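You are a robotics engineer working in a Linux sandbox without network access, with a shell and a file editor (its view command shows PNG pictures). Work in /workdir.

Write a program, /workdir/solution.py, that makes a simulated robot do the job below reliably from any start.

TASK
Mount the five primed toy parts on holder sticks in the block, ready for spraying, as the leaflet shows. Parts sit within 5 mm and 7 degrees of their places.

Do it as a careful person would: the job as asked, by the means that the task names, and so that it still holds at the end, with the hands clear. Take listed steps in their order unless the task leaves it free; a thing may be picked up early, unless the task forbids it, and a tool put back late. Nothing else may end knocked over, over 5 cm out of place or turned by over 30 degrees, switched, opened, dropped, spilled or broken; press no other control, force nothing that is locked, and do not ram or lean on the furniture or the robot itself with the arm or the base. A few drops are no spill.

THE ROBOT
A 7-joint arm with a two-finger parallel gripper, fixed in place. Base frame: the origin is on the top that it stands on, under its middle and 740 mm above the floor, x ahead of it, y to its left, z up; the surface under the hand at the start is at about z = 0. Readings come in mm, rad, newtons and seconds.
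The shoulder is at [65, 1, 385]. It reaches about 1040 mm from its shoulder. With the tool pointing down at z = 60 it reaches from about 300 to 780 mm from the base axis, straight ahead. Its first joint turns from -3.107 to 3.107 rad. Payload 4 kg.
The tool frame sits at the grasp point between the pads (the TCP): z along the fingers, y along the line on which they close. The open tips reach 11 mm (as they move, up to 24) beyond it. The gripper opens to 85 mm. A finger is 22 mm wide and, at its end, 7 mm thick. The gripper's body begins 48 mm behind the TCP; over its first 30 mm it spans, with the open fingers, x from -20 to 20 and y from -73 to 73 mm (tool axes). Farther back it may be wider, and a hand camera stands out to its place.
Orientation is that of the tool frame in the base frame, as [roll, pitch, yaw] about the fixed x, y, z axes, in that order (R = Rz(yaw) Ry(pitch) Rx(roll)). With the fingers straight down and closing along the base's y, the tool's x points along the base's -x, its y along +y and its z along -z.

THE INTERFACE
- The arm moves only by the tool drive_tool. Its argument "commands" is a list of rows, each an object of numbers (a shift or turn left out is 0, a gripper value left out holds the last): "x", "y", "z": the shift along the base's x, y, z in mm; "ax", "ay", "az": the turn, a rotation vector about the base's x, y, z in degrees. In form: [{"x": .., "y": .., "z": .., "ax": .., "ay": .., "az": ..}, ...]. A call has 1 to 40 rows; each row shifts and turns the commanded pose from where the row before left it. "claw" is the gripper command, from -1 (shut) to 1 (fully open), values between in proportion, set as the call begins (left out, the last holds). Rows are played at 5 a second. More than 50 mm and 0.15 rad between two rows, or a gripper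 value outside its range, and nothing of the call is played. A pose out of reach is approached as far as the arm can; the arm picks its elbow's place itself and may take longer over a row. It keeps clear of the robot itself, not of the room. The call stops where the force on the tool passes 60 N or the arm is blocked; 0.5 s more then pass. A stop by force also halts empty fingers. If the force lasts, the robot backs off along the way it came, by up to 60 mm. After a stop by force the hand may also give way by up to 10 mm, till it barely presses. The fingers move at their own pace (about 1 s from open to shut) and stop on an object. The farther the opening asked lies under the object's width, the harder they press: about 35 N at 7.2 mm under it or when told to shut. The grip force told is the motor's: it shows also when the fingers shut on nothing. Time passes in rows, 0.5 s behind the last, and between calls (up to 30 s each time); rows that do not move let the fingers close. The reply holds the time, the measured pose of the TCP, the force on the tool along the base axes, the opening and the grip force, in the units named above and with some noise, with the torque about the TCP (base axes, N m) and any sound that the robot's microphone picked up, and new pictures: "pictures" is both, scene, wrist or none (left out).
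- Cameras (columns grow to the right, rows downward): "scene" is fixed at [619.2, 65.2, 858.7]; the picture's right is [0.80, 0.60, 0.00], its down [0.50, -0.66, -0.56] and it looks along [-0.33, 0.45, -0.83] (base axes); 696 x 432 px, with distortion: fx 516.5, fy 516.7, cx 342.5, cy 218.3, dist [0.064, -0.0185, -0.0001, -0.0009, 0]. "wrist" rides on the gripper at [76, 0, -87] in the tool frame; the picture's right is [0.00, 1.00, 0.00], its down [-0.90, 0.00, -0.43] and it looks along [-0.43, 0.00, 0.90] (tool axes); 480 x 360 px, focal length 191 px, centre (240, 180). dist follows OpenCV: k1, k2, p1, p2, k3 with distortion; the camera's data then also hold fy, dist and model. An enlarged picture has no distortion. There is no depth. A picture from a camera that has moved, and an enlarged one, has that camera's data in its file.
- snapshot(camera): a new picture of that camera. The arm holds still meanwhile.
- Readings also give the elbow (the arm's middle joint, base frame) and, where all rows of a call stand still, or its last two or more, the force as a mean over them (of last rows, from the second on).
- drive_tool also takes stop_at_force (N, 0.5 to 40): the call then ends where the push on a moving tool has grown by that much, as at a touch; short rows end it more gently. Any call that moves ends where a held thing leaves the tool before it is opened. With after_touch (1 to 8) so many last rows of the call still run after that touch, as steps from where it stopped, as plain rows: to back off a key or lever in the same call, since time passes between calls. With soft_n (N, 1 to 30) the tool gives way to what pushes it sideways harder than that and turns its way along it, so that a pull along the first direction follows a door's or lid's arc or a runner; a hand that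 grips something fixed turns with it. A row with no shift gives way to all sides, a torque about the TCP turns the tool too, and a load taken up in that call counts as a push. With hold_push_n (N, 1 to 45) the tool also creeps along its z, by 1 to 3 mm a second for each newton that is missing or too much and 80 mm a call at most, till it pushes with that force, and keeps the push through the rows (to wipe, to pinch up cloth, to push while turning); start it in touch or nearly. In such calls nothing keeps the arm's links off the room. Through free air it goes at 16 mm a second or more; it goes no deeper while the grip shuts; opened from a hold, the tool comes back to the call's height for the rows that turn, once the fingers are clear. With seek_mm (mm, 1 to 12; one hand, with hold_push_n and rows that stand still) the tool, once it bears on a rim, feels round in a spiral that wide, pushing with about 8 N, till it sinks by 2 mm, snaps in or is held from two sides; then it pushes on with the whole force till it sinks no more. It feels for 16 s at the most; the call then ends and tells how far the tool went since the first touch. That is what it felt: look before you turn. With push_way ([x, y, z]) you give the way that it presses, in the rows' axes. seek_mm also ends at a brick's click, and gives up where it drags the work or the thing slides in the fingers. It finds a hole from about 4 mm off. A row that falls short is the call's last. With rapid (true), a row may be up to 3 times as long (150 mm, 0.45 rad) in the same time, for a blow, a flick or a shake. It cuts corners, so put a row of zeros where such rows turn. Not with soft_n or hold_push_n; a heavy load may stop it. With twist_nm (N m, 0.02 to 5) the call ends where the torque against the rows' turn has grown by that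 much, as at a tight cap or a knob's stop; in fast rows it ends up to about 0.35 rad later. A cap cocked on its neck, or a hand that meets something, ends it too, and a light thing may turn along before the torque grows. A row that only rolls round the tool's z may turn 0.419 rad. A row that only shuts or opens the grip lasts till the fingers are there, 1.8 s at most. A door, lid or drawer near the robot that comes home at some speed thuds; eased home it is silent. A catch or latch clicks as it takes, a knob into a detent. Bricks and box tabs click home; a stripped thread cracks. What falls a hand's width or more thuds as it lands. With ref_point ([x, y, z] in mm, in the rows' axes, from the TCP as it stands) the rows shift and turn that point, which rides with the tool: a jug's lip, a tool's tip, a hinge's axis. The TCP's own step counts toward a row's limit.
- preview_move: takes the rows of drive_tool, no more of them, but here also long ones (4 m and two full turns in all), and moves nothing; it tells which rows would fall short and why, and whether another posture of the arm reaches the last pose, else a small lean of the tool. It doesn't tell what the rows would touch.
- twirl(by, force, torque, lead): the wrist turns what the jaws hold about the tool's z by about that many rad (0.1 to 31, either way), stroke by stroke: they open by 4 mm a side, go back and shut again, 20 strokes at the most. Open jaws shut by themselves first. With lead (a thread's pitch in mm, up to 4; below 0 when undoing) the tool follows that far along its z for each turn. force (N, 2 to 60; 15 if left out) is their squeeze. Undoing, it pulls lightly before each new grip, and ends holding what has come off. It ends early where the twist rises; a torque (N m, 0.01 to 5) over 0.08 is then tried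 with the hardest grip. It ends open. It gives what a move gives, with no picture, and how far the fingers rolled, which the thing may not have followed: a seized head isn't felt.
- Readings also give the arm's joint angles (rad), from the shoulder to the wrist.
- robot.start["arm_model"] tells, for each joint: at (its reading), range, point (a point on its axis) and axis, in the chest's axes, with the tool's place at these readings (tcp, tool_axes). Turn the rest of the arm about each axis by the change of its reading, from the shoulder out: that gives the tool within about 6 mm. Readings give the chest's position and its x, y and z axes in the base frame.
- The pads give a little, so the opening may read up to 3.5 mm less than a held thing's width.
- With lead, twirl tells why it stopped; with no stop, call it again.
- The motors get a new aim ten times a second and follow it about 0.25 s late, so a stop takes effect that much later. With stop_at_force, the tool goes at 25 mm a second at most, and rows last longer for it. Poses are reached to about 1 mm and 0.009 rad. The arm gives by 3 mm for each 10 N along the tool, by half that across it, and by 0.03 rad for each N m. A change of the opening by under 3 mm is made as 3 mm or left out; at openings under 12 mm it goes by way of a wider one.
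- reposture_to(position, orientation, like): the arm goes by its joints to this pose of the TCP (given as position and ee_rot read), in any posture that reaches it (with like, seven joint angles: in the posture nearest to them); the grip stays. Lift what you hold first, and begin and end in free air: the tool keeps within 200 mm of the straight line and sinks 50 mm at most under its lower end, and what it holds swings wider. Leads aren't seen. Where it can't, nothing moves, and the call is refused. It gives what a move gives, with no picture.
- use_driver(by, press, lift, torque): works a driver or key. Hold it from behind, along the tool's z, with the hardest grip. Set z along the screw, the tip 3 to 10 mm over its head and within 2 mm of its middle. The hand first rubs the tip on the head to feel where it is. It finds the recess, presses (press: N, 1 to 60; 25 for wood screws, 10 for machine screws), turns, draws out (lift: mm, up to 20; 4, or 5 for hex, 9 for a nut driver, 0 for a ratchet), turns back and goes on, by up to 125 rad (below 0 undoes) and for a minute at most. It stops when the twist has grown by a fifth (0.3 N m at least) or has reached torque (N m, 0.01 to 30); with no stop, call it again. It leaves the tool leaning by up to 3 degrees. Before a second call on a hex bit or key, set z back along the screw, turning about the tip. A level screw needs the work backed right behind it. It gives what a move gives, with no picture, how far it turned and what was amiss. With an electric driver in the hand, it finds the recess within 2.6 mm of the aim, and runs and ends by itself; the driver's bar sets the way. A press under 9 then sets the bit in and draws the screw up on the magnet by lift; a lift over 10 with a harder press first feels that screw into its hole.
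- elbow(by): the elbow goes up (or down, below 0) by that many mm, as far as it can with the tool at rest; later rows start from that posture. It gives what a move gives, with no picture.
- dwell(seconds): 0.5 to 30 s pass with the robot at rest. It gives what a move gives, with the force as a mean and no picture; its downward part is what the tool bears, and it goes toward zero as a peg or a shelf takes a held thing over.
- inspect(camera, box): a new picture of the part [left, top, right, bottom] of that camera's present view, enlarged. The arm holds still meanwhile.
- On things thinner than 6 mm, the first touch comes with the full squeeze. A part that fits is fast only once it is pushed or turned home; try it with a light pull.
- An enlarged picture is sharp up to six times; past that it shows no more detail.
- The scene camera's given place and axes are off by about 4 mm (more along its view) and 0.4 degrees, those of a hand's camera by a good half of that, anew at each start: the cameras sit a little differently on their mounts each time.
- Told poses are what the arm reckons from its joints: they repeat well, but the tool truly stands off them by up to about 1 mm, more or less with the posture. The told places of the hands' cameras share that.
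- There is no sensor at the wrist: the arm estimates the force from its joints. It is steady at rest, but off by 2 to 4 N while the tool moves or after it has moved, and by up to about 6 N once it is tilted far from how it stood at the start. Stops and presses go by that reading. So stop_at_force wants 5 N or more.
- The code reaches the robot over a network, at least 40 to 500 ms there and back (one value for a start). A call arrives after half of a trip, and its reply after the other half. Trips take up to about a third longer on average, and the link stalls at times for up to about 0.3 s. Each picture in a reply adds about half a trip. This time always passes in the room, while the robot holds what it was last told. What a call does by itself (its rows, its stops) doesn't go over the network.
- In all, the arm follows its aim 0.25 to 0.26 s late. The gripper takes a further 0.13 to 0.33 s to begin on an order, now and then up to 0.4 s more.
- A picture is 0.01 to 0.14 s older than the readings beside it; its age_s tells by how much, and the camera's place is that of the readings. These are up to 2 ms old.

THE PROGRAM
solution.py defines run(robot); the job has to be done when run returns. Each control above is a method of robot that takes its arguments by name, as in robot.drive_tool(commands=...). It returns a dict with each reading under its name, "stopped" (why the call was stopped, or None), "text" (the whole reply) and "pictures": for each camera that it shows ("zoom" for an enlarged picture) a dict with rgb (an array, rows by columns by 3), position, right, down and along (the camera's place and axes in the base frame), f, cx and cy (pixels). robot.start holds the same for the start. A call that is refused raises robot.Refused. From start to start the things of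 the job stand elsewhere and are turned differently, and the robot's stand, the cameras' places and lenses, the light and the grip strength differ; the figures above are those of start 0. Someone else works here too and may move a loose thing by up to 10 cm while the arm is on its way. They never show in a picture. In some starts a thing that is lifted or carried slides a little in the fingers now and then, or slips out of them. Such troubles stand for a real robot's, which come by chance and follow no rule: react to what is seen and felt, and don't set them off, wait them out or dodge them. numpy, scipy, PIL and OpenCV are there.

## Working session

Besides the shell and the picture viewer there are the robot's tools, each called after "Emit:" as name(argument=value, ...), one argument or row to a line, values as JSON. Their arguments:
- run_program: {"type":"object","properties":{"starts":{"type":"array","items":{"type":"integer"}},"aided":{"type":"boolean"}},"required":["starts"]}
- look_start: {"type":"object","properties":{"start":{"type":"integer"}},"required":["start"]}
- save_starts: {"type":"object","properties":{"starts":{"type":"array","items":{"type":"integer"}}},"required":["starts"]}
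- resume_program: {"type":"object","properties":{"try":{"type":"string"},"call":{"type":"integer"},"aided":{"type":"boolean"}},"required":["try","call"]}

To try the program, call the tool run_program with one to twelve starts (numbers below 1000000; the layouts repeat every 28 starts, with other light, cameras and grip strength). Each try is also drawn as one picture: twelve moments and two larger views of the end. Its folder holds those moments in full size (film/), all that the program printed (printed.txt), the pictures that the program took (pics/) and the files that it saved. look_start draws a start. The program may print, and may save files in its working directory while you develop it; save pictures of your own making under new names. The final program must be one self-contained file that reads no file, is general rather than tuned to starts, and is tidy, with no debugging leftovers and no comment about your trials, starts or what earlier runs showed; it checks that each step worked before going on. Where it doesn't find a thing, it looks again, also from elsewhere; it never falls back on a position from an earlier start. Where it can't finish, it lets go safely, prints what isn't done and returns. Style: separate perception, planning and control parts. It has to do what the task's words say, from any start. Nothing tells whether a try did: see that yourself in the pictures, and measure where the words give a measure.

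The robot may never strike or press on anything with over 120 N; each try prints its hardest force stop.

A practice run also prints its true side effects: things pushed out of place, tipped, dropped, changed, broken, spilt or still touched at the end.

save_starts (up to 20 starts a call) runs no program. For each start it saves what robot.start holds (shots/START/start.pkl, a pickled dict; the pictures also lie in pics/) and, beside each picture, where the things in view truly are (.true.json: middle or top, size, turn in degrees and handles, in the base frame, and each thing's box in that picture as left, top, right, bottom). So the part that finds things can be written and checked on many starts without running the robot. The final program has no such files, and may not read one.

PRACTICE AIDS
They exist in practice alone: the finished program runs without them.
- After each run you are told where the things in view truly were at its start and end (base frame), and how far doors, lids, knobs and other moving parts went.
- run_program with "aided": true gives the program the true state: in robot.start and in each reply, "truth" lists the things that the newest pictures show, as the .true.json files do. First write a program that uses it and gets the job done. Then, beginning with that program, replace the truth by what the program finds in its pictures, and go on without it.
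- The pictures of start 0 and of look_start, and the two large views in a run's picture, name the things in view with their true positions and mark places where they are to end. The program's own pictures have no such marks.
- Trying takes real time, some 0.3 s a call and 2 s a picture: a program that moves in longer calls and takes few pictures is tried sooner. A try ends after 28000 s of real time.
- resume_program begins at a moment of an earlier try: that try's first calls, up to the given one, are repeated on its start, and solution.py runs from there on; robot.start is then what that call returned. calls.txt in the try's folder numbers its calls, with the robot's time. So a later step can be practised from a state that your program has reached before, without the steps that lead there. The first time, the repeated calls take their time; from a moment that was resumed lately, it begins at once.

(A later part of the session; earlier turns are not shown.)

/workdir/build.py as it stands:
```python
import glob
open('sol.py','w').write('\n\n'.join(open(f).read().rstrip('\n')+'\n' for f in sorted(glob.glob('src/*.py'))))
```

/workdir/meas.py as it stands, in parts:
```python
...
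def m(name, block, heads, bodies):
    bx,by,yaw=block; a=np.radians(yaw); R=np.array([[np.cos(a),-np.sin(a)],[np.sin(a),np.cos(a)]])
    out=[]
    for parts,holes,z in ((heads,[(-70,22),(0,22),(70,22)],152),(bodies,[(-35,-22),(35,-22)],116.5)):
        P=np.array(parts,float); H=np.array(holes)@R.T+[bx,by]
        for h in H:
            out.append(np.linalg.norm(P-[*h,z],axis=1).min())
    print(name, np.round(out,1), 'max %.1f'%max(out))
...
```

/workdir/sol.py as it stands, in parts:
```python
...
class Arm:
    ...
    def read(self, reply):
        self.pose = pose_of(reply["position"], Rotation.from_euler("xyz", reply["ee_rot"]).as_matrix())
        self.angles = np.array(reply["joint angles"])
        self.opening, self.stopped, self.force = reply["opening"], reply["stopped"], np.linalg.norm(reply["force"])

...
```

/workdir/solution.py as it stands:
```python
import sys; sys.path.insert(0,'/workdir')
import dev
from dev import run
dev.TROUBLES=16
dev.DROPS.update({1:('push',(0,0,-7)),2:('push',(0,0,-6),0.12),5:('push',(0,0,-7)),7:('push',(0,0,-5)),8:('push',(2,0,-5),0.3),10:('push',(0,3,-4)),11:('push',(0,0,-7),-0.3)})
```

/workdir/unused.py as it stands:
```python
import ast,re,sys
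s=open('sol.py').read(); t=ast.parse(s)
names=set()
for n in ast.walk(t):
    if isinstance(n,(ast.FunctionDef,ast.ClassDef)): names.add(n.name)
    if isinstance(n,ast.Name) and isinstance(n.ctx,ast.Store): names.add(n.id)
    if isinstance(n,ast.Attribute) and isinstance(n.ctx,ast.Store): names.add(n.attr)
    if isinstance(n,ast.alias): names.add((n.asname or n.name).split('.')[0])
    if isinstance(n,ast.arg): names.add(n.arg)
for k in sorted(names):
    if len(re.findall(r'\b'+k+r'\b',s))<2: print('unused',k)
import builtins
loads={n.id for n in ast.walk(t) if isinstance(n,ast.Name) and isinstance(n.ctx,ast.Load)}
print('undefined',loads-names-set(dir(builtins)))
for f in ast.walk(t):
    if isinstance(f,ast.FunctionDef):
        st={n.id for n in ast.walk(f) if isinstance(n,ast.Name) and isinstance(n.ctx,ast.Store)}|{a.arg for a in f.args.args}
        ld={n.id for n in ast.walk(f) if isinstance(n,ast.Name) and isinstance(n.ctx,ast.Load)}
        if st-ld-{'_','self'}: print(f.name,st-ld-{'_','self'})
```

```bash
cd /workdir; grep -n -E "identify_part" runs/045_start203/log.txt | tail -20 | cut -c1-200; ls runs/045_start203 | grep -E "o(26|27)[0-9]_" | head -30
```

```text
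338:  734     identify_part head@[253.4 304.4  12. ]t74.7m0.24s2.8  o174_identify_part
364:  763     identify_part head@[661.  551.8  21.3]t94.3m0.25s2.8  o188_identify_part
365:  775     identify_part head@[261.4 472.8  20.3]t127.2m0.21s3.5  o189_identify_part
366:  784     identify_part head@[634.  -86.9  18.4]t106.2m0.41s0.7  o190_identify_part
372:  793     identify_part head@[519.5 492.4  28.4]t0.0m0.75s1.8  o193_identify_part
405:  850     identify_part head@[488.2 639.6  28.1]t0.0m0.73s1.6  o209_identify_part
430:  900     identify_part head@[373.5 348.1  32.4]t114.4m0.69s3.4  o220_identify_part
431:  911     identify_part head@[661.3 551.4  21.9]t109.6m0.27s2.7  o221_identify_part
448:  937     identify_part head@[312.2 271.8  76. ]t52.0m0.21s2.2  o232_identify_part
449:  950     identify_part head@[253.1 303.5  11.9]t76.8m0.22s2.8  o233_identify_part
466:  978     identify_part head@[266.7 250.    7.3]t83.3m0.40s2.3  o244_identify_part
467:  992     identify_part head@[266.  206.6  22.4]t85.0m0.29s4.5  o245_identify_part
468: 1003     identify_part head@[661.3 551.5  21.9]t112.0m0.27s2.7  o246_identify_part
469: 1015     identify_part head@[266.9 372.4  25.8]t125.8m0.20s4.7  o247_identify_part
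475: 1032     identify_part head@[373.6 348.8  32.1]t113.8m0.86s1.4  o250_identify_part
505: 1104     identify_part head@[386.5 315.7  29.3]t43.9m0.10s3.0  o264_identify_part
506: 1116     identify_part head@[485.7 234.9  66.6]t127.5m0.13s3.2  o265_identify_part
507: 1127     identify_part head@[659.7 552.8  19.8]t38.3m0.26s2.7  o266_identify_part
508: 1133     identify_part head@[635.2 -85.2  18.9]t111.6m0.42s0.7  o267_identify_part
619: 1261     identify_part head@[640.5 -92.1  20.4]t73.0m0.19s0.8  o319_identify_part
o260_follow.jpg
o261_follow.jpg
o262_follow.jpg
o263_follow.jpg
o264_identify_part.jpg
o265_identify_part.jpg
o266_identify_part.jpg
o267_identify_part.jpg
o268_found.jpg
o269_gone.jpg
o270_stock.pkl
o271_follow.jpg
o272_follow.jpg
o273_follow.jpg
o274_follow.jpg
o275_follow.jpg
o276_follow.jpg
o277_follow.jpg
o278_found.jpg
o279_follow.jpg
```

View /workdir/runs/045_start203/film.png

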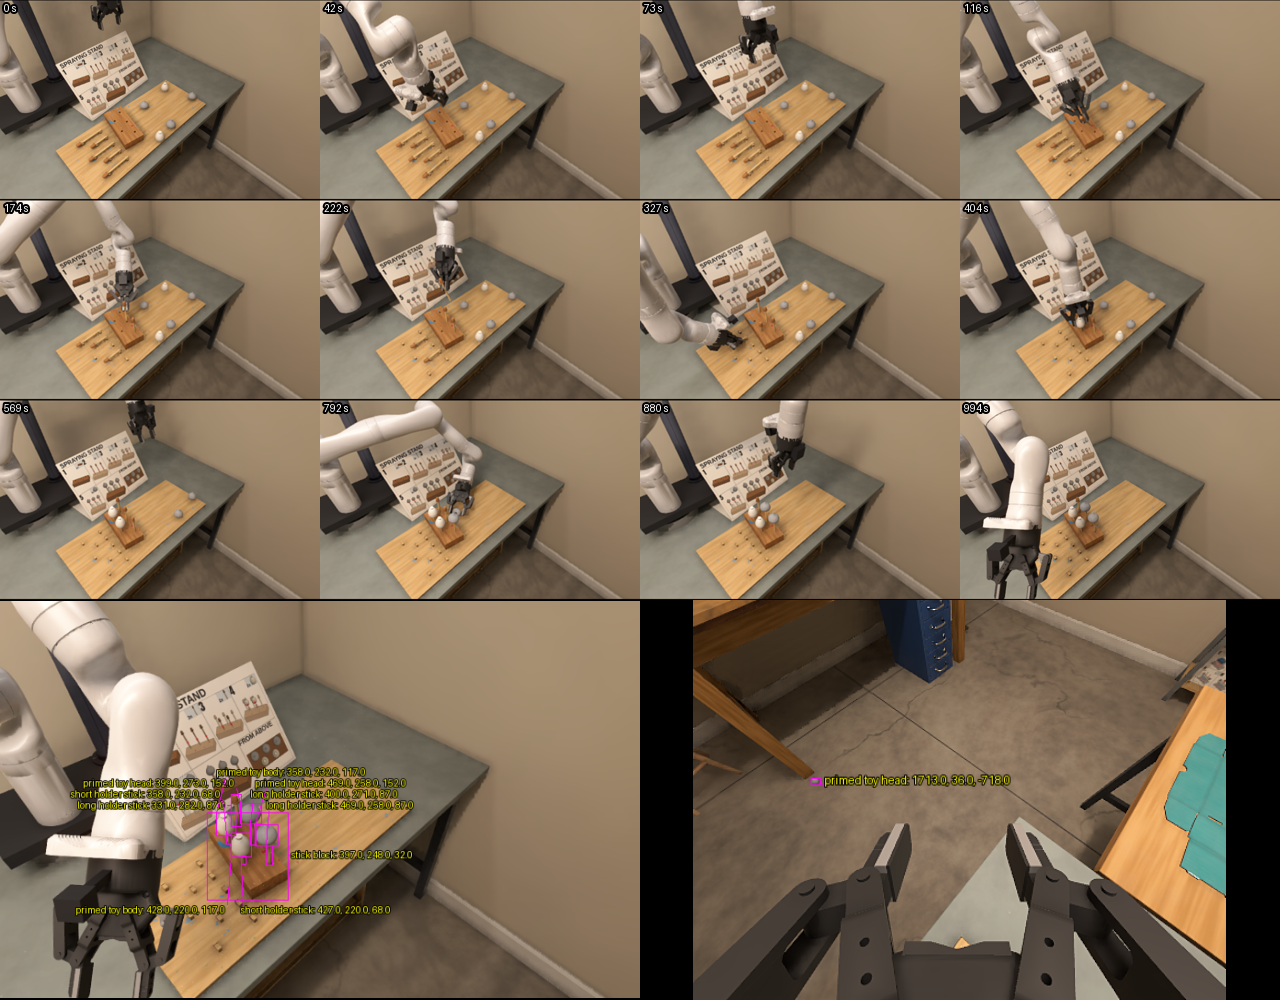

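```bash
cd /workdir; sed -n 286,478p src/2_perception.py
```

```text
                body.pose = pose_of(body.middle + shift, turn(rotation)) @ shifted(body.pose, -body.middle)
    for thing in things:
        thing.match, thing.shown = match_of(thing, views, others)


def best_fit(guesses, views, reaches, play=ON_THE_LEVEL, others=()):
    for guess in guesses:
        fit({guess: play}, views, reaches, others)
    return max(guesses, key=lambda thing: thing.match)


def all_round(pitch, span=360):
    return yawed(np.radians(np.arange(0, span, pitch)))


def spaced(things, gap):
    """The best matches that keep a gap between them."""
    kept = []
    for thing in sorted(things, key=lambda t: -t.match):
        if all(np.linalg.norm(thing.middle - other.middle) > gap for other in kept):
            kept.append(thing)
    return kept


def free_play(thing, shift, degrees):
    """The play of a turned thing that may shift and tilt in any way."""
    return Play((shift,) * 3, (degrees, degrees, 0), thing.pose[:3, :3])


def mark_match(kind, poses, views):
    """How clearly the circles on a turned thing's end faces show, summed over the views, for each of the poses."""
    total = np.zeros(len(poses))
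    for view, (radius, height, way) in product(views, kind.marks):
        points, tangents = circle(radius, height * UP, 16)
        points, tangents = carried(poses, points), tangents @ np.swapaxes(poses[:, :3, :3], 1, 2)
        facing = np.interp(way * dot(unit(view.eye - points.mean(1)), axis_of(poses)), (0.3, 0.9), (0, 1))
        total += facing * (view.agreement(points, tangents, 0.5) * view.sees(points)).mean(1)
    return total


def evidence_for(thing, views, others=()):
    """What speaks for a turned thing's pose. Its marks are faint, so they count apart from its silhouette."""
    match, shown = match_of(Thing(thing.kind.unmarked, thing.pose), views, others)
    return shown * (match - 0.2) + 0.4 * mark_match(thing.kind, thing.pose[None], views)[0]


def seen_alone(thing, view, others=()):
    """A thing where one view sees it. That may be a place of its own, as the cameras differ a bit."""
    seen = Thing(thing.kind, thing.pose)
    fit({seen: Play((2, 2, 2), (0, 0, 0))}, [view], (2, 1, 0.7), others)
    return seen


def evidence_for_tilt(part, views, others):
    return sum(evidence_for(seen_alone(part, view, others), [view], others) for view in views)


def turned_about(pose, pivot, vectors):
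    return pose_of(pivot, turn(vectors)) @ shifted(pose, -pivot)


def best_of_each_tilt(guesses):
    return sorted({axis_of(g.pose).tobytes(): g for g in reversed(guesses)}.values(), key=lambda g: -g.match)


def retilted(part, views, others=()):
    """A part with its tilt searched anew. It is nearly a ball, so a fit alone may come to rest at a wrong tilt."""
    kind, centre, nudges = part.kind, part.middle + axis_of(part.pose), np.vstack([np.zeros(3), np.eye(3), -np.eye(3)])
    coarse, fine = (turned_about(part.pose, centre, np.radians(grid(30, pitch)) @ part.pose[:3, :3].T)
                    for pitch in (5, 1))
    poses = [guess.pose for guess in best_of_each_tilt(sweep(kind.unmarked, coarse, nudges, views, 0.8, keep=60))[:3]]
    poses += [fine[mark_match(kind, fine, [view]).argmax()] for view in views]
    guesses = [Thing(kind, pose) for pose in poses]
    for guess in guesses:
        fit({guess: free_play(guess, 2, 5)}, views, (2, 1.5, 1, 0.7), others)
    return max([part] + guesses, key=lambda guess: evidence_for_tilt(guess, views, others) + 0.1 * (guess is part))


def find_board(views):
    """The board is sought where it is in front of the arm and within its reach."""
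    places = grid(900, 25)
    places = places[(places[:, 0] > 100) & (abs(np.linalg.norm(places, axis=1) - 560) < 280)]
    guesses = sweep(BOARD, pose_of(UP * BOARD_TOP, all_round(4, 180)), places, views, 12, keep=10)
    best_fit(guesses, views, (25, 15, 8, 4, 2), Play((15, 15, 3), (0.3, 0.3, 10)))
    return max(guesses, key=lambda guess: guess.evidence)


def refound_board(board, views):
    """The board found again within some cm, and not mistaken for the table's edge beside it."""
    poses = board.pose @ pose_of(rotation=yawed(np.radians(np.arange(-4, 5))))
    return best_fit(sweep(BOARD, poses, grid(72, 4), views, 3, keep=4), views, (5, 3, 2))


def tints(spots, views, board):
    """How the colour at each spot differs from the board's, in each view; not a number where it is hidden."""
    wood, steps = carried(board.pose, grid((320, 130), 20)), []
    for view in views:
        seen = view.sees(wood)
        step = view.colour_at(spots) - np.median(view.colour_at(wood[seen] if seen.any() else wood), 0)
        steps.append(np.where(view.sees(spots)[..., None] & (seen.sum() > 20), step, np.nan))
    return np.array(steps)


def find_block(views, board, former=None):
    """The block is redder than the board. It is taken to have turned by less than a right angle since it was seen."""
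    places = carried(board.pose, grid((380, 200), 8, [BLOCK_TOP - BOARD_TOP]))
    redness = tints(places[:, None] + grid(24, 12), views, board)[..., 1]
    red_share = (redness > 0.09).sum((0, 2)) / (np.isfinite(redness).sum((0, 2)) + 5)
    turns = all_round(6)
    if former:
        turns = turns[turns[:, :, 0] @ former.pose[:3, 0] > 0]
    reddest = places[np.argsort(-red_share)[:400]]
    guesses = spaced(sweep(BLOCK, pose_of(rotation=turns), reddest, views, 4, keep=30), 15)[:3]
    if not former:
        guesses += [Thing(BLOCK, guess.pose @ HALF_TURN) for guess in guesses]
    return best_fit(guesses, views, (12, 8, 4, 2, 1))


def apparent_shift(block, view):
    """How far from its place one view alone sees the block."""
    seen = sweep(BLOCK, [block.pose], grid(30, 2), [view], 3)[0]
    fit({seen: Play((5, 5, 5), (0, 0, 2))}, [view], (6, 4, 2, 1))
    return seen.middle - block.middle


def shift_camera(view, apparent):
    """Moves a view's camera so that what it saw shifted by that much is seen in its place."""
    view.camera.pose = view.camera.pose @ pose_of(-apparent @ view.pose[:3, :3])


def calibrate_hand_camera(block, views):
    """Fits the hand camera's mount, and the block that it returns, to views from several sides. Each of them sees the
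    block shifted by as much as the camera is off, and those shifts give the fit its start."""
    camera, shifts = views[0].camera, [apparent_shift(block, view) for view in views] + [np.zeros(3)]
    slopes = [np.c_[np.eye(3)[:, :2], -view.pose[:3, :3]] for view in views] + [0.2 * np.eye(5)[2:]]
    moves = np.linalg.lstsq(np.vstack(slopes), np.concatenate(shifts), rcond=None)[0]
    block, camera.pose = Thing(BLOCK, shifted(block.pose, [*moves[:2], 0])), camera.pose @ pose_of(moves[2:])
    fit({block: ON_THE_LEVEL, camera: HAND_CAMERA_PLAY}, views, (6, 4, 3, 2))
    block = best_fit([block, Thing(BLOCK, block.pose @ HALF_TURN)], views, (2, 1))
    fit({block: ON_THE_LEVEL, camera: HAND_CAMERA_PLAY}, views, (2, 1, 1, 0.7))
    return block


def calibrate_scene_camera(world, wide, close):
    """Fits the scene camera's mount to a wide view of the board and a close one of the block, whose place is known."""
    shift_camera(close, apparent_shift(world.block, close))
    fit({world.block: FIXED, close.camera: SCENE_CAMERA_PLAY}, [close], (5, 3, 2))
    fit({world.block: FIXED, world.board: Play((2, 2, 0), (0, 0, 0.3)), close.camera: SCENE_CAMERA_PLAY}, [wide, close],
        (8, 5, 3, 2, 1, 1))


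def find_leaflet(views, board):
    """The leaflet is a sheet that faces the first view, paler than the board and not darker."""
    def merits(things):
        face = carried(LEAFLET.solid.frame, grid((200, 140), 40) + [0, 148, 0])
        steps = tints(carried(np.array([t.pose for t in things]), face), views, board)
        paper = ((steps[..., 0] > -0.08) & (steps[..., 2] < -0.2)).sum((0, 2))
        return paper / (np.isfinite(steps[..., 0]).sum((0, 2)) + 10) + [t.match for t in things]

    turns = all_round(4)
    turns = turns[turns[:, :, 1] @ unit((board.middle - views[0].eye) * [1, 1, 0]) > 0.1]
    guesses = sweep(LEAFLET, pose_of(board.middle * [1, 1, 0], turns), grid(510, 15), views, 8, keep=200)
    guesses = [guesses[i] for i in np.argsort(-merits(guesses))[:10]]
    best_fit(guesses, views, (15, 10, 6, 4, 2), LEAFLET_PLAY)
    return guesses[merits(guesses).argmax()]


def round_spots(views, world, known):
    """Places on the board and the table round it that hold a pale ball of a part's size, and aren't yet explained."""
    spots = []
    for tile in carried(world.board.pose, grid((480, 160), 160)):
        places = tile + grid(80, 5) @ world.board.pose[:3, :3].T
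        places[:, 2] = world.floor_at(places) - 3
        spots += sweep(BALL, [pose_of(tile)], places - tile, views, 2.5, keep=40)
    spots = [s for s in spots if min(slab.solid.distance(s.middle) for slab in (world.block, world.leaflet)) > 12
             and all(np.linalg.norm(s.middle - thing.middle) > 25 for thing in known if thing.kind in PARTS)]
    spots = [s for s in spaced(spots, 30)[:12] if s.match > 0.25]
    for spot in spots:
        fit({spot: Play((5, 5, 5), (0, 0, 0))}, views, (5, 3), known)
    return [s.middle for s in spots if whiteness(s.middle, views, world.board) is not None]


def whiteness(middle, views, board):
    """Above zero for the bodies' warm white, below it for the heads' grey, None for other colours."""
    steps = tints(middle + grid(6, 6) + UP * 5, views, board).reshape(-1, 3)
    steps = steps[steps[:, 2] < -0.18]
    if len(steps) < 5:
        return None
    brightness, _, yellow = np.median(steps, 0)
    return float(np.clip(brightness - 0.06 + 3 * (yellow + 0.365), -0.1, 0.1))


def socket_darkness(part, views):
```

```bash
cd /workdir; sed -n 1,230p src/3_planning.py; cat src/4_control.py
```

```text
# ======================================================================================================================
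# Planning
# ======================================================================================================================

class Kinematics:
    """The arm's joints: exact from angles to poses, and close to exact from poses to angles."""
    UPPER_ARM, FOREARM, HAND = 420.8, 314.3, 309.5
    SWIVELS = np.radians([0, -20, 20, -40, 40, -60, 60])

    def __init__(self, start):
        model, chest = start["arm_model"], np.array(start["chest position"])
        self.at, self.axes = np.array(model["at"]), unit(np.array(model["axis"]))
        self.points = np.array(model["point"]) + chest
        self.tool = pose_of(np.array(model["tcp"]) + chest, np.array(model["tool_axes"]).T)
        self.low, self.high = np.array(model["range"]).T
        self.shoulder = np.append(self.points[0, :2], self.points[1, 2])

    def forward(self, angles):
        """The tool's pose, and a point and the axis of each joint."""
        so_far, points, axes = np.eye(4), [], []
        for i, (point, axis) in enumerate(zip(self.points, self.axes)):
            rotation = turn(np.multiply.outer(angles[..., i] - self.at[i], axis))
            so_far = so_far @ pose_of(point - rotation @ point, rotation)
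            points.append(carried(so_far, [point])[..., 0, :])
            axes.append(so_far[..., :3, :3] @ axis)
        return so_far @ self.tool, np.stack(points, -2), np.stack(axes, -2)

    def links(self, angles):
        """The tool's pose, the elbow and the wrist."""
        tool, points, _ = self.forward(angles)
        return tool, points[..., 3, :], place_of(tool) - self.HAND * axis_of(tool)

    def leeway(self, angles):
        return np.minimum(angles - self.low, self.high - angles)

    def postures(self, poses):
        """For each pose, the angles (n, k, 7) of k postures, what each costs, their elbows and the wrist."""
        wrist = place_of(poses) - self.HAND * axis_of(poses)
        way = unit(wrist - self.shoulder)[:, None]
        span = np.linalg.norm(wrist - self.shoulder, axis=-1)[:, None]
        a, b = self.UPPER_ARM, self.FOREARM
        bend = np.arccos(np.clip((span ** 2 - a * a - b * b) / (2 * a * b), -1, 1))
        lean = np.arccos(np.clip((span ** 2 + a * a - b * b) / (2 * a * span), -1, 1))[..., None]
        above = unit(UP - way * way[..., 2:])
        out = above * np.cos(self.SWIVELS)[:, None] + np.cross(way, above) * np.sin(self.SWIVELS)[:, None]
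        upper = way * np.cos(lean) + out * np.sin(lean)
        elbow = self.shoulder + a * upper
        side = np.where(dot(upper[..., :2], way[..., :2]) < 0, -1, 1)
        q1, q2 = np.arctan2(side * upper[..., 1], side * upper[..., 0]), side * np.arccos(upper[..., 2])
        frame = yawed(q1) @ pitched(q2)
        fore = np.einsum("nkji,nkj->nki", frame, wrist[:, None] - elbow)
        q3, q4 = -np.arctan2(fore[..., 1], fore[..., 0]), bend + 0 * q1
        rest = np.swapaxes(frame @ yawed(-q3) @ pitched(q4), -1, -2) @ poses[:, None, :3, :3] @ yawed(np.pi)
        angles = np.concatenate([np.stack([
            q1, q2, q3, q4, -np.arctan2(s * rest[..., 1, 2], s * rest[..., 0, 2]),
            s * np.arccos(np.clip(rest[..., 2, 2], -1, 1)), -np.arctan2(s * rest[..., 2, 1], -s * rest[..., 2, 0]),
        ], -1) for s in (1, -1)], 1)
        room = self.leeway(angles) * [1, 1, 1, 2, 1, 1, 1]
        room[..., 3] = np.minimum(room[..., 3], (angles[..., 3] - 0.2) * 0.7)
        cost = (np.tile(self.SWIVELS, 2) ** 2 + 8 * (np.maximum(0.45 - room, 0) ** 2).sum(-1)
                + 6 * np.maximum(0.3 - abs(angles[..., 5]), 0) ** 2)
        return angles, np.where(room.min(-1) > 0.08, cost, np.inf), np.tile(elbow, (1, 2, 1)), wrist

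    def solve(self, angles, target, whole_pose=True):
        """Angles near the given ones that bring the tool to the target, or only its TCP there, by the big joints."""
        angles = angles.copy()
        rows, joints = (6, list(range(7))) if whole_pose else (3, [0, 1, 2, 3])
        for _ in range(8):
            tool, points, axes = self.forward(angles)
            shift, rotation = pose_error(tool, target)
            jacobian = np.vstack([np.cross(axes, place_of(tool) - points).T / 300, axes.T])[:rows, joints]
            damping = (1e-3 if whole_pose else 3e-2) * np.eye(rows)
            step = jacobian.T @ np.linalg.solve(jacobian @ jacobian.T + damping, np.r_[shift / 300, rotation][:rows])
            angles[joints] += step / max(1, abs(step).max() / 0.3)
            angles = np.clip(angles, self.low + 0.03, self.high - 0.03)
        return angles


@lru_cache(maxsize=None)
def hand_model(opening, closing_to):
    """The hand's boxes with a margin on all but the fingers, and points on the fingers and on the rest."""
    fingers, rest = hand_boxes(opening, closing_to)
    rest = [b.grown(3) for b in rest + [HAND_CAMERA_BOX]]
    return (fingers + rest, np.vstack([b.rim_points(12) for b in fingers]), np.vstack([b.rim_points(30) for b in rest]))


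def nearest(boxes, points):
    return np.min([b.distance(points) for b in boxes], 0)


class Space:
    """The things in the arm's way, and how far a pose keeps from them."""

    def __init__(self, world, without=(), ground=TABLE):
        self.floors = [ground, world.board.solid] + ([world.block.solid] if world.block else [])
        self.tall = STAND + [world.leaflet.solid.grown(4) if world.leaflet else UNDER_LEAFLET_HEIGHT]
        self.mid_board = MID_BOARD.moved(world.board.pose)
        self.balls = balls_of(thing for thing in world.things if thing not in without)
        if world.rack is not None:
            rack = world.board.pose @ world.rack
            saddles = carried(rack, SADDLES)
            self.balls = np.vstack([self.balls, np.c_[saddles, np.full(len(saddles), SADDLE_RADIUS)]])
            self.tall.append(WALL.moved(rack))

    def hand_room(self, poses, opening, closing_to=None):
        """The room under the finger tips, and the least room anywhere else round the hand."""
        boxes, finger_points, other_points = hand_model(round(opening), closing_to and round(closing_to))
        fingers, others = carried(poses, finger_points), carried(poses, other_points)
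        room = np.minimum(nearest(self.tall + [ARM_BASE], fingers).min(-1),
                          nearest(self.floors + self.tall + [ARM_BASE], others).min(-1))
        if len(self.balls):
            centres = carried(inverse(poses), self.balls[:, :3])
            room = np.minimum(room, (nearest(boxes, centres) - self.balls[:, 3]).min(-1))
        return nearest(self.floors, fingers).min(-1), room

    def arm_room(self, shoulder, elbow, wrist):
        along = np.linspace(0, 1, 8)[:, None]
        elbow, wrist = elbow[..., None, :], wrist[..., None, :]
        points = np.concatenate([shoulder + (elbow - shoulder) * along[2:], elbow + (wrist - elbow) * along], -2)
        return nearest(self.floors + self.tall, points).min(-1) - 62

    def ball_room(self, points):
        """How far points are from the turned things and the saddles."""
        distances = np.linalg.norm(points[..., None, :] - self.balls[:, :3], axis=-1)
        return (distances - self.balls[:, 3]).min(-1, initial=1e3)

    def thing_room(self, kind, poses):
        """The room round a thing of that kind: from the floors, and from all else."""
        centres, radii = carried(poses, np.outer(kind.balls[:, 0], UP)), kind.balls[:, 1]
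        room = np.minimum(nearest(self.tall + [ARM_BASE], centres), self.ball_room(centres))
        return (nearest(self.floors, centres) - radii).min(-1), (room - radii).min(-1)


@dataclass
class Stance:
    """A tool pose, with the pose from which it is approached and the arm's angles there."""
    cost: float
    pose: np.ndarray
    hover: np.ndarray
    angles: np.ndarray


@dataclass
class Grasp:
    stance: Stance
    thing: Thing
    opening: float

    @property
    def held(self):
        """The thing in the tool's frame."""
        return Thing(self.thing.kind, inverse(self.stance.pose) @ self.thing.pose)


@dataclass
class Push:
    stance: Stance
    shift: np.ndarray


def open_width(kind, tight=False):
    """The opening with which a thing is approached and left."""
    return kind.width + (7 if tight else 18 if kind in STICKS else 13)


class Planner:
    HOVER = 55.0
    SPINS = all_round(10)

    def __init__(self, kinematics, scene_lens):
        self.kinematics, self.scene_lens = kinematics, scene_lens
        self.shunned = []  # tool poses that led to trouble
        self.pushed = []  # places from which pushes have begun

    def stances(self, space, poses, hovers, opening, near, extra=0.0, closing_to=None, keep=1, in_view=0.0):
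        """The best few of the tool poses that the arm can take up, coming from their hovers. It costs `in_view` if
        the forearm hides the fingers from the scene camera."""
        _, cost, elbow, wrist = self.kinematics.postures(poses)
        angles, hover_cost, hover_elbow, hover_wrist = self.kinematics.postures(hovers)
        cost = cost + hover_cost + 0.12 * abs(angles - near).sum(-1) + np.reshape(extra, (-1, 1))
        if in_view:
            forearm = elbow[..., None, :] + (wrist[:, None] - elbow)[..., None, :] * np.linspace(0, 1, 6)[:, None]
            sight = unit(self.scene_lens.eye - place_of(poses))[:, None, None]
            aside = np.linalg.norm(np.cross(forearm - place_of(poses)[:, None, None], sight), axis=-1).min(-1)
            cost += in_view * (aside < 75)
        for pose in self.shunned:
            cost += 2 * np.exp(-(((poses - pose)[:, :3] / [0.4, 0.4, 0.4, 40]) ** 2).sum((1, 2)))[:, None]
        order = np.argsort(cost.min(1))[:np.isfinite(cost.min(1)).sum()]
        found = []
        for batch in np.split(order, range(48, len(order), 48)):
            if not len(batch) or (len(found) >= keep and found[keep - 1].cost <= cost[batch[0]].min()):
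                break
            tips, room = space.hand_room(poses[batch], opening, closing_to)
            arm = np.minimum(space.arm_room(self.kinematics.shoulder, elbow[batch], wrist[batch, None]),
                             space.arm_room(self.kinematics.shoulder, hover_elbow[batch], hover_wrist[batch, None]))
            total = cost[batch] + np.where(arm > 5, np.maximum(1 - arm / 40, 0), np.inf)
            total += np.where((tips > 1) & (room > 1), 3 * np.maximum(1 - room / 12, 0) ** 2, np.inf)[:, None]
            for i, options in zip(batch, total):
                if (np.isfinite(options.min()) and min(space.hand_room(hovers[i], opening)) > 6
                        and (not closing_to or space.hand_room(poses[i], closing_to)[1] > -1)):
                    found.append(Stance(options.min(), poses[i], hovers[i], angles[i, options.argmin()]))
            found.sort(key=lambda s: s.cost)
        return found[:keep]

    def viewpoint(self, space, target, distance, headings, slant, near):
        """A stance from which the hand camera looks down at a target, about as far off, turned and slanted as asked."""
        heading, off, slants, reach = np.array(list(product(
            headings, np.radians([0, -15, 15, -35, 35, -70, 70]), range(-45, 46, 15), distance * np.array([1, 1.3])))).T
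        rotation = yawed(heading + off) @ turn(np.outer(np.pi + np.radians(slants), [1, 0, 0]))
        poses = pose_of(target - reach[:, None] * rotation[..., 2], rotation) @ inverse(SIGHT_PAST_FINGERS)
        extra = abs(abs(slants) - slant) / 30 + 2 * abs(off) + 2 * (reach / distance - 1)
        return first(self.stances(space, poses, poses, 85, near, extra))

    def showing(self, world, held, near):
        """A stance over the board that shows the scene camera a held part's socket, or a held stick from its side."""
        spots = carried(world.board.pose, grid((240, 100), 50, (200, 280)))
        spots = spots[self.scene_lens.frames(self.scene_lens.project(spots), margin=70)]
        spots = spots[np.argsort(abs(np.linalg.norm(spots[:, :2], axis=1) - 550))[:12], None]
        rotations = all_round(30)[:, None, None] @ pitched(np.radians([180, 150, 120, 95, 70]))[:, None] @ all_round(45)
        rotations = rotations.reshape(-1, 3, 3)
        sight = unit(self.scene_lens.eye - spots)
        side_on, foot_on = abs(dot(sight, rotations[:, :, 1])), -dot(sight, rotations @ axis_of(held.pose))
        facing = side_on if held.kind in STICKS else foot_on
        poses = pose_of(spots, rotations).reshape(-1, 4, 4)
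        return first(self.stances(Space(world), poses, poses, held.kind.width, near, 12 * (1 - facing), in_view=6))

    def grasps(self, world, thing, near, tight):
        """Ways to take hold of a thing where it is, best first. Tight ones open less, and grip a rod anywhere."""
        kind, axis = thing.kind, axis_of(thing.pose)
        is_stick, opening = kind in STICKS, open_width(kind, tight)
# ======================================================================================================================
# Control
# ======================================================================================================================

class Trouble(Exception):
    """A step didn't work out."""


class Arm:
    """Moves the arm and the fingers, and keeps their latest readings."""

    def __init__(self, robot):
        self.robot = robot
        self.kinematics = Kinematics(robot.start)
        self.read(robot.start)

    def read(self, reply):
        self.pose = pose_of(reply["position"], Rotation.from_euler("xyz", reply["ee_rot"]).as_matrix())
        self.angles = np.array(reply["joint angles"])
        self.opening, self.stopped, self.force = reply["opening"], reply["stopped"], np.linalg.norm(reply["force"])

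    def glide(self, target, pace=20.0, **options):
        """Goes straight to a pose nearby, by `pace` mm a row. Returns whether nothing stopped it."""
        shift, rotation = pose_error(self.pose, target)
        count = int(min(max(np.linalg.norm(shift) / pace, np.linalg.norm(rotation) / 0.08) + 1, 38))
        row = dict(zip(("x", "y", "z", "ax", "ay", "az"), map(float, np.r_[shift, np.degrees(rotation)] / count)))
        self.read(self.robot.drive_tool(commands=[row] * count + [{"x": 0.0}], **options))
        return not self.stopped

    def settle(self, target):
        """Goes to a pose nearby and corrects what is left, but not against a touch. Returns whether it got there."""
        for _ in range(3):
            if self.force > 10 or not self.glide(target):
                return False
            shift, rotation = map(np.linalg.norm, pose_error(self.pose, target))
            if shift < 0.4 and rotation < 0.006:
                break
        return shift < 2.5 and rotation < 0.025

    def swing(self, angles, splits=2):
        """Moves the joints straight to the angles: in halves if that is refused, and by rows where a short piece is.
        Returns whether it got there."""
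        pose = self.kinematics.forward(angles)[0]
        try:
            self.read(self.robot.reposture_to(position=place_of(pose).tolist(), like=angles.tolist(),
                                              orientation=Rotation.from_matrix(pose[:3, :3]).as_euler("xyz").tolist()))
        except self.robot.Refused:
            if not splits:
                return self.glide(pose) and abs(self.angles - angles).max() < 0.6
            return self.swing((self.angles + angles) / 2, splits - 1) and self.swing(angles, splits - 1)
        return not self.stopped

    def open_to(self, width):
        self.read(self.robot.drive_tool(commands=[{"x": 0.0}], claw=float(np.clip(width / 42.5 - 1, -1, 1))))

    def solids(self):
        """The hand and the arm as boxes."""
        fingers, rest = hand_boxes(self.opening)
        boxes = [b.grown(1.5).moved(self.pose) for b in fingers + rest + [HAND_CAMERA_BOX]]
        joints = [self.kinematics.shoulder, *self.kinematics.links(self.angles)[1:]]
        for a, b in zip(joints, joints[1:]):
            frame = pose_of(a, aligning(UP, unit(b - a)))
            boxes.append(box((-55, 55), (-55, 55), (-45, np.linalg.norm(b - a) + 45), frame))
        return boxes + [ARM_BASE]


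class Eyes:
    """Takes pictures with the two cameras."""

    def __init__(self, robot, arm):
        self.robot, self.arm = robot, arm
        self.scene, self.wrist = Camera("scene"), Camera("wrist")
        self.wrist_mount = inverse(arm.pose) @ self.lens(self.wrist, as_at_start=True).told

    def lens(self, camera, as_at_start=False):
        lens = Lens(self.robot.start["pictures"][camera.name], camera, self.arm.solids())
        if camera is self.wrist and not as_at_start:
            lens.told = self.arm.pose @ self.wrist_mount
        return lens

    def look(self, camera, points=None, margin=15.0):
        """A new picture, enlarged to show the points and some mm round them."""
        lens = self.lens(camera)
        if points is not None:
            pixels, rim = lens.project(points), margin / lens.pixel_size(points)[:, None]
            low, high = np.clip([(pixels - rim).min(0), (pixels + rim).max(0)], 0, lens.size)
            size = lens.size * max(((high - low) / lens.size).max(), 1 / 6)
            if size[0] < 0.93 * lens.size[0]:
                corner = np.clip((low + high - size) / 2, 0, lens.size - size)
                window = np.round([*corner, *corner + size]).astype(int).tolist()
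                return View(self.robot.inspect(camera=camera.name, box=window)["pictures"]["zoom"], camera, lens.blinds)
        return View(self.robot.snapshot(camera=camera.name)["pictures"][camera.name], camera, lens.blinds)
```

```bash
cd /workdir; cp solution.py wrapper_inject.py; python3 build.py; cp sol.py solution.py; python3 unused.py; awk 'length>120' solution.py; python3 -c "import ast;ast.parse(open('solution.py').read())"; grep -n -E "open\(|import |pickle|/workdir" solution.py; md5sum solution.py; wc -l solution.py; rm -rf src_bak12; cp -r src src_bak12; cat meas.py
```

```text
undefined {'trouble'}
6:from collections import Counter
7:from copy import copy
8:from dataclasses import dataclass, field
9:from functools import lru_cache
10:from itertools import accumulate, product
12:import cv2
13:import numpy as np
14:from scipy.sparse.csgraph import dijkstra
15:from scipy.spatial import KDTree
16:from scipy.spatial.transform import Rotation
0f9a7dd0cea30f9883de79f606f48aef  solution.py
2285 solution.py
"""usage: meas.py 'bx by yaw | x y z, ...(heads) | x y z, ... (bodies)' -> distance of each part from over its hole"""
import sys, numpy as np
def m(name, block, heads, bodies):
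    bx,by,yaw=block; a=np.radians(yaw); R=np.array([[np.cos(a),-np.sin(a)],[np.sin(a),np.cos(a)]])
    out=[]
    for parts,holes,z in ((heads,[(-70,22),(0,22),(70,22)],152),(bodies,[(-35,-22),(35,-22)],116.5)):
        P=np.array(parts,float); H=np.array(holes)@R.T+[bx,by]
        for h in H:
            out.append(np.linalg.norm(P-[*h,z],axis=1).min())
    print(name, np.round(out,1), 'max %.1f'%max(out))
if __name__=='__main__':
    m(200,(398,327,3),[(466,351,152),(396,351,152),(326,346,152)],[(364,303,117),(434,306,117)])
    m(201,(324,471,79),[(302,476,152),(316,543,152),(289,407,152)],[(340,433,117),(352,501,117)])
    m(202,(468,31,136),[(403,64,152),(503,-35,152),(453,15,152)],[(509,23,117),(458,72,117)])
    m(203,(397,248,-10),[(401,270,152),(331,283,152),(469,259,152)],[(428,220,117),(358,231,116)])
    m(204,(567,49,-91),[(589,49,152),(587,-21,152),(590,120,152)],[(546,84,117),(545,15,117)])
    m(205,(416,584,-97),[(445,651,152),(437,581,152),(429,512,152)],[(392,553,117),(399,621,117)])
```

Emit:
run_program(
  starts=[218,219,220,221,222,223],
)

```text
start 218: the program ran to its end; ended at 631 s after 480 calls; force stops 0; side effects: none; picture: runs/046_start218/film.png
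truly, at the start (base frame, mm): stick block middle [383.0, 328.0, 32.0], turned 173.0 degrees; long holder stick middle [485.0, 178.0, 25.0], turned 177.0 degrees; long holder stick middle [389.0, 182.0, 25.0], turned 177.0 degrees; long holder stick middle [293.0, 187.0, 25.0], turned 177.0 degrees; short holder stick middle [438.0, 199.0, 25.0], turned 177.0 degrees; short holder stick middle [342.0, 204.0, 25.0], turned 177.0 degrees; primed toy head middle [332.0, 430.0, 34.0], turned 45.0 degrees; primed toy head middle [468.0, 462.0, 34.0], turned -45.0 degrees; primed toy head middle [360.0, 640.0, 34.0], turned 132.0 degrees; primed toy body middle [276.0, 624.0, 37.0], turned -120.0 degrees; primed toy body middle [481.0, 724.0, 37.0], turned -10.0 degrees; work board middle [395.0, 392.0, 12.0], turned 87.0 degrees
truly, at the end (base frame, mm): stick block middle [383.0, 328.0, 32.0], turned 173.0 degrees; long holder stick middle [449.0, 297.0, 87.0], turned -164.0 degrees; long holder stick middle [380.0, 306.0, 87.0], turned 157.0 degrees; long holder stick middle [310.0, 315.0, 87.0], turned -69.0 degrees; short holder stick middle [420.0, 345.0, 68.0], turned 145.0 degrees; short holder stick middle [350.0, 355.0, 68.0], turned 156.0 degrees; primed toy head middle [310.0, 316.0, 152.0], turned 25.0 degrees; primed toy head middle [449.0, 297.0, 152.0], turned -65.0 degrees; primed toy head middle [380.0, 306.0, 152.0], turned -120.0 degrees; primed toy body middle [421.0, 345.0, 117.0], turned -141.0 degrees; primed toy body middle [349.0, 356.0, 117.0], turned -149.0 degrees; work board middle [395.0, 392.0, 12.0], turned 87.0 degrees; spraying stand leaflet middle [86.0, 519.0, 133.0], turned 83.0 degrees
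Trouble: a short stick isn't where it was
A head sits askew.
A head sits askew.
All five parts are mounted.

start 219: the program ran to its end; ended at 802 s after 474 calls; force stops 0; side effects: none; picture: runs/046_start219/film.png
truly, at the start (base frame, mm): stick block middle [590.0, 76.0, 32.0], turned 43.0 degrees; long holder stick middle [525.0, -162.0, 25.0], turned 133.0 degrees; long holder stick middle [460.0, -92.0, 25.0], turned 133.0 degrees; long holder stick middle [394.0, -22.0, 25.0], turned 133.0 degrees; short holder stick middle [507.0, -114.0, 25.0], turned 133.0 degrees; short holder stick middle [441.0, -44.0, 25.0], turned 133.0 degrees; primed toy head middle [597.0, -38.0, 34.0], turned 75.0 degrees; primed toy head middle [772.0, 157.0, 34.0], turned 42.0 degrees; primed toy head middle [603.0, 219.0, 34.0], turned 35.0 degrees; primed toy body middle [676.0, -13.0, 37.0], turned -32.0 degrees; primed toy body middle [754.0, 45.0, 37.0], turned -72.0 degrees; spraying stand leaflet middle [484.0, 333.0, 133.0], turned 41.0 degrees; work board middle [610.0, 54.0, 12.0], turned 43.0 degrees
truly, at the end (base frame, mm): stick block middle [590.0, 76.0, 32.0], turned 43.0 degrees; long holder stick middle [574.0, 92.0, 87.0], turned -86.0 degrees; long holder stick middle [625.0, 141.0, 87.0], turned -94.0 degrees; long holder stick middle [523.0, 45.0, 87.0], turned 154.0 degrees; short holder stick middle [579.0, 36.0, 68.0], turned -166.0 degrees; short holder stick middle [630.0, 85.0, 68.0], turned -85.0 degrees; primed toy head middle [626.0, 141.0, 152.0], turned 35.0 degrees; primed toy head middle [574.0, 92.0, 152.0], turned 41.0 degrees; primed toy head middle [523.0, 45.0, 152.0], turned 55.0 degrees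; primed toy body middle [630.0, 85.0, 117.0], turned -21.0 degrees; primed toy body middle [579.0, 36.0, 117.0], turned -42.0 degrees; work board middle [610.0, 54.0, 12.0], turned 43.0 degrees; spraying stand leaflet middle [484.0, 333.0, 133.0], turned 41.0 degrees
Trouble: the short stick has left the fingers
All five parts are mounted.

start 220: the program ran to its end; ended at 569 s after 435 calls; force stops 0; side effects: none; picture: runs/046_start220/film.png
truly, at the start (base frame, mm): stick block middle [304.0, 493.0, 32.0], turned 74.0 degrees; long holder stick middle [487.0, 302.0, 25.0], turned 180.0 degrees; long holder stick middle [391.0, 302.0, 25.0], turned 180.0 degrees; long holder stick middle [295.0, 302.0, 25.0], turned 180.0 degrees; short holder stick middle [439.0, 321.0, 25.0], turned 180.0 degrees; short holder stick middle [343.0, 321.0, 25.0], turned 180.0 degrees; primed toy head middle [442.0, 601.0, 34.0], turned 130.0 degrees; primed toy head middle [300.0, 660.0, 34.0], turned -11.0 degrees; primed toy head middle [246.0, 748.0, 34.0], turned -3.0 degrees; primed toy body middle [525.0, 620.0, 37.0], turned -180.0 degrees; primed toy body middle [479.0, 496.0, 37.0], turned 17.0 degrees
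truly, at the end (base frame, mm): stick block middle [304.0, 493.0, 32.0], turned 75.0 degrees; long holder stick middle [283.0, 499.0, 87.0], turned -115.0 degrees; long holder stick middle [300.0, 566.0, 87.0], turned -116.0 degrees; long holder stick middle [264.0, 432.0, 87.0], turned -56.0 degrees; short holder stick middle [335.0, 521.0, 68.0], turned -45.0 degrees; short holder stick middle [316.0, 453.0, 68.0], turned -45.0 degrees; primed toy head middle [298.0, 566.0, 152.0], turned 99.0 degrees; primed toy head middle [264.0, 432.0, 152.0], turned -32.0 degrees; primed toy head middle [283.0, 499.0, 152.0], turned 27.0 degrees; primed toy body middle [316.0, 454.0, 117.0], turned -158.0 degrees; primed toy body middle [334.0, 520.0, 116.0], turned 16.0 degrees; work board middle [387.0, 512.0, 12.0], turned 90.0 degrees; spraying stand leaflet middle [67.0, 560.0, 133.0], turned 78.0 degrees
truly, parts that move: teal mailer right inner wall turns from 90 (shut) to 0 (open) degrees: 0 at the start, 0 to 0 on the way, 0 at the end; teal mailer right wall top turns from 90 (shut) to 0 (open) degrees: 0 at the start, 0 to 0 on the way, 0 at the end; teal mailer right outer wall turns from 90 (shut) to 0 (open) degrees: 0 at the start, 0 to 0 on the way, 0 at the end
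Trouble: the grip on the body failed at an opening of 0 mm
All five parts are mounted.

start 221: the program ran to its end; ended at 718 s after 433 calls; force stops 0; side effects: none; picture: runs/046_start221/film.png
truly, at the start (base frame, mm): stick block middle [297.0, 517.0, 32.0], turned -107.0 degrees; long holder stick middle [482.0, 293.0, 25.0], turned 179.0 degrees; long holder stick middle [386.0, 294.0, 25.0], turned 179.0 degrees; long holder stick middle [290.0, 296.0, 25.0], turned 179.0 degrees; short holder stick middle [434.0, 313.0, 25.0], turned 179.0 degrees; short holder stick middle [338.0, 314.0, 25.0], turned 179.0 degrees; primed toy head middle [259.0, 721.0, 34.0], turned 177.0 degrees; primed toy head middle [474.0, 605.0, 34.0], turned 135.0 degrees; primed toy head middle [423.0, 503.0, 34.0], turned 128.0 degrees; primed toy body middle [371.0, 834.0, 37.0], turned -120.0 degrees; primed toy body middle [480.0, 421.0, 37.0], turned -133.0 degrees; work board middle [385.0, 505.0, 12.0], turned 89.0 degrees; spraying stand leaflet middle [72.0, 452.0, 133.0], turned 89.0 degrees
truly, at the end (base frame, mm): stick block middle [297.0, 517.0, 32.0], turned -107.0 degrees; long holder stick middle [317.0, 511.0, 87.0], turned -123.0 degrees; long holder stick middle [339.0, 577.0, 87.0], turned -45.0 degrees; long holder stick middle [298.0, 443.0, 87.0], turned -35.0 degrees; short holder stick middle [286.0, 556.0, 68.0], turned -122.0 degrees; short holder stick middle [266.0, 490.0, 68.0], turned -122.0 degrees; primed toy head middle [298.0, 443.0, 152.0], turned -172.0 degrees; primed toy head middle [316.0, 511.0, 152.0], turned 145.0 degrees; primed toy head middle [338.0, 578.0, 152.0], turned 127.0 degrees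; primed toy body middle [265.0, 490.0, 117.0], turned -180.0 degrees; primed toy body middle [286.0, 557.0, 117.0], turned -153.0 degrees; work board middle [385.0, 505.0, 12.0], turned 89.0 degrees; spraying stand leaflet middle [72.0, 452.0, 133.0], turned 89.0 degrees
All five parts are mounted.

start 222: the program ran to its end; ended at 745 s after 471 calls; force stops 0; side effects: none; picture: runs/046_start222/film.png
truly, at the start (base frame, mm): stick block middle [310.0, 289.0, 32.0], turned 87.0 degrees; long holder stick middle [428.0, 72.0, 25.0], turned 177.0 degrees; long holder stick middle [332.0, 78.0, 25.0], turned 177.0 degrees; long holder stick middle [236.0, 83.0, 25.0], turned 177.0 degrees; short holder stick middle [381.0, 94.0, 25.0], turned 177.0 degrees; short holder stick middle [285.0, 100.0, 25.0], turned 177.0 degrees; primed toy head middle [318.0, 598.0, 34.0], turned 102.0 degrees; primed toy head middle [463.0, 681.0, 17.0], turned -61.0 degrees; primed toy head middle [390.0, 436.0, 34.0], turned -77.0 degrees; primed toy body middle [412.0, 258.0, 37.0], turned 15.0 degrees; primed toy body middle [458.0, 526.0, 37.0], turned -120.0 degrees; work board middle [340.0, 288.0, 12.0], turned 87.0 degrees
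truly, at the end (base frame, mm): stick block middle [310.0, 290.0, 32.0], turned 87.0 degrees; long holder stick middle [292.0, 361.0, 87.0], turned -55.0 degrees; long holder stick middle [288.0, 291.0, 87.0], turned -55.0 degrees; long holder stick middle [284.0, 221.0, 87.0], turned -45.0 degrees; short holder stick middle [334.0, 324.0, 68.0], turned -45.0 degrees; short holder stick middle [330.0, 254.0, 68.0], turned -40.0 degrees; primed toy head middle [288.0, 290.0, 152.0], turned 103.0 degrees; primed toy head middle [285.0, 220.0, 152.0], turned 50.0 degrees; primed toy head middle [292.0, 361.0, 152.0], turned -75.0 degrees; primed toy body middle [330.0, 253.0, 117.0], turned -62.0 degrees; primed toy body middle [334.0, 324.0, 117.0], turned 71.0 degrees; work board middle [340.0, 288.0, 12.0], turned 87.0 degrees; spraying stand leaflet middle [23.0, 466.0, 133.0], turned 84.0 degrees
truly, parts that move: teal mailer right inner wall turns from 90 (shut) to 0 (open) degrees: 0 at the start, 0 to 0 on the way, 0 at the end
Trouble: a body isn't where it was
All five parts are mounted.

start 223: the program ran to its end; ended at 976 s after 526 calls; force stops 0; side effects: none; picture: runs/046_start223/film.png
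truly, at the start (base frame, mm): stick block middle [594.0, -10.0, 32.0], turned 145.0 degrees; long holder stick middle [524.0, -168.0, 25.0], turned 135.0 degrees; long holder stick middle [457.0, -99.0, 25.0], turned 135.0 degrees; long holder stick middle [389.0, -31.0, 25.0], turned 135.0 degrees; short holder stick middle [504.0, -120.0, 25.0], turned 135.0 degrees; short holder stick middle [437.0, -52.0, 25.0], turned 135.0 degrees; primed toy head middle [913.0, 292.0, 17.0], turned 16.0 degrees; primed toy head middle [707.0, 264.0, 34.0], turned -28.0 degrees; primed toy head middle [727.0, 182.0, 34.0], turned 159.0 degrees; primed toy body middle [717.0, 43.0, 37.0], turned 109.0 degrees; primed toy body middle [585.0, 209.0, 37.0], turned -2.0 degrees; spraying stand leaflet middle [338.0, 235.0, 133.0], turned 42.0 degrees
truly, at the end (base frame, mm): stick block middle [594.0, -11.0, 32.0], turned 145.0 degrees; long holder stick middle [581.0, -27.0, 87.0], turned 155.0 degrees; long holder stick middle [638.0, -68.0, 87.0], turned -105.0 degrees; long holder stick middle [524.0, 12.0, 87.0], turned -152.0 degrees; short holder stick middle [578.0, 27.0, 68.0], turned 125.0 degrees; short holder stick middle [635.0, -12.0, 68.0], turned 155.0 degrees; primed toy head middle [524.0, 12.0, 152.0], turned -137.0 degrees; primed toy head middle [638.0, -68.0, 152.0], turned -55.0 degrees; primed toy head middle [582.0, -25.0, 152.0], turned 139.0 degrees; primed toy body middle [578.0, 27.0, 117.0], turned -162.0 degrees; primed toy body middle [635.0, -13.0, 117.0], turned -12.0 degrees; work board middle [603.0, 51.0, 12.0], turned 45.0 degrees; spraying stand leaflet middle [338.0, 235.0, 133.0], turned 42.0 degrees
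Trouble: the long stick has left the fingers
All five parts are mounted.
```

```bash
cd /workdir; python3 - <<'EOF'
from meas import m
m(218,(383,328,173),[(310,316,152),(449,297,152),(380,306,152)],[(421,345,117),(349,356,117)])
m(219,(590,76,43),[(626,141,152),(574,92,152),(523,45,152)],[(630,85,117),(579,36,117)])
m(220,(304,493,75),[(298,566,152),(264,432,152),(283,499,152)],[(316,454,117),(334,520,116)])
m(221,(297,517,-107),[(298,443,152),(316,511,152),(338,578,152)],[(265,490,117),(286,557,117)])
m(222,(310,290,87),[(288,290,152),(285,220,152),(292,361,152)],[(330,253,117),(334,324,117)])
m(223,(594,-11,145),[(524,12,152),(638,-68,152),(582,-25,152)],[(578,27,117),(635,-13,117)])
EOF
```

```text
218 [1.  0.4 1.6 1.  2.8] max 2.8
219 [1.  1.  1.2 0.6 1.4] max 1.4
220 [1.1 0.4 2.9 0.7 1.3] max 2.9
221 [0.7 2.1 0.8 0.5 0.9] max 2.1
222 [1.4 1.2 0.3 1.  0.6] max 1.4
223 [1.4 4.1 0.9 0.6 0.5] max 4.1
```

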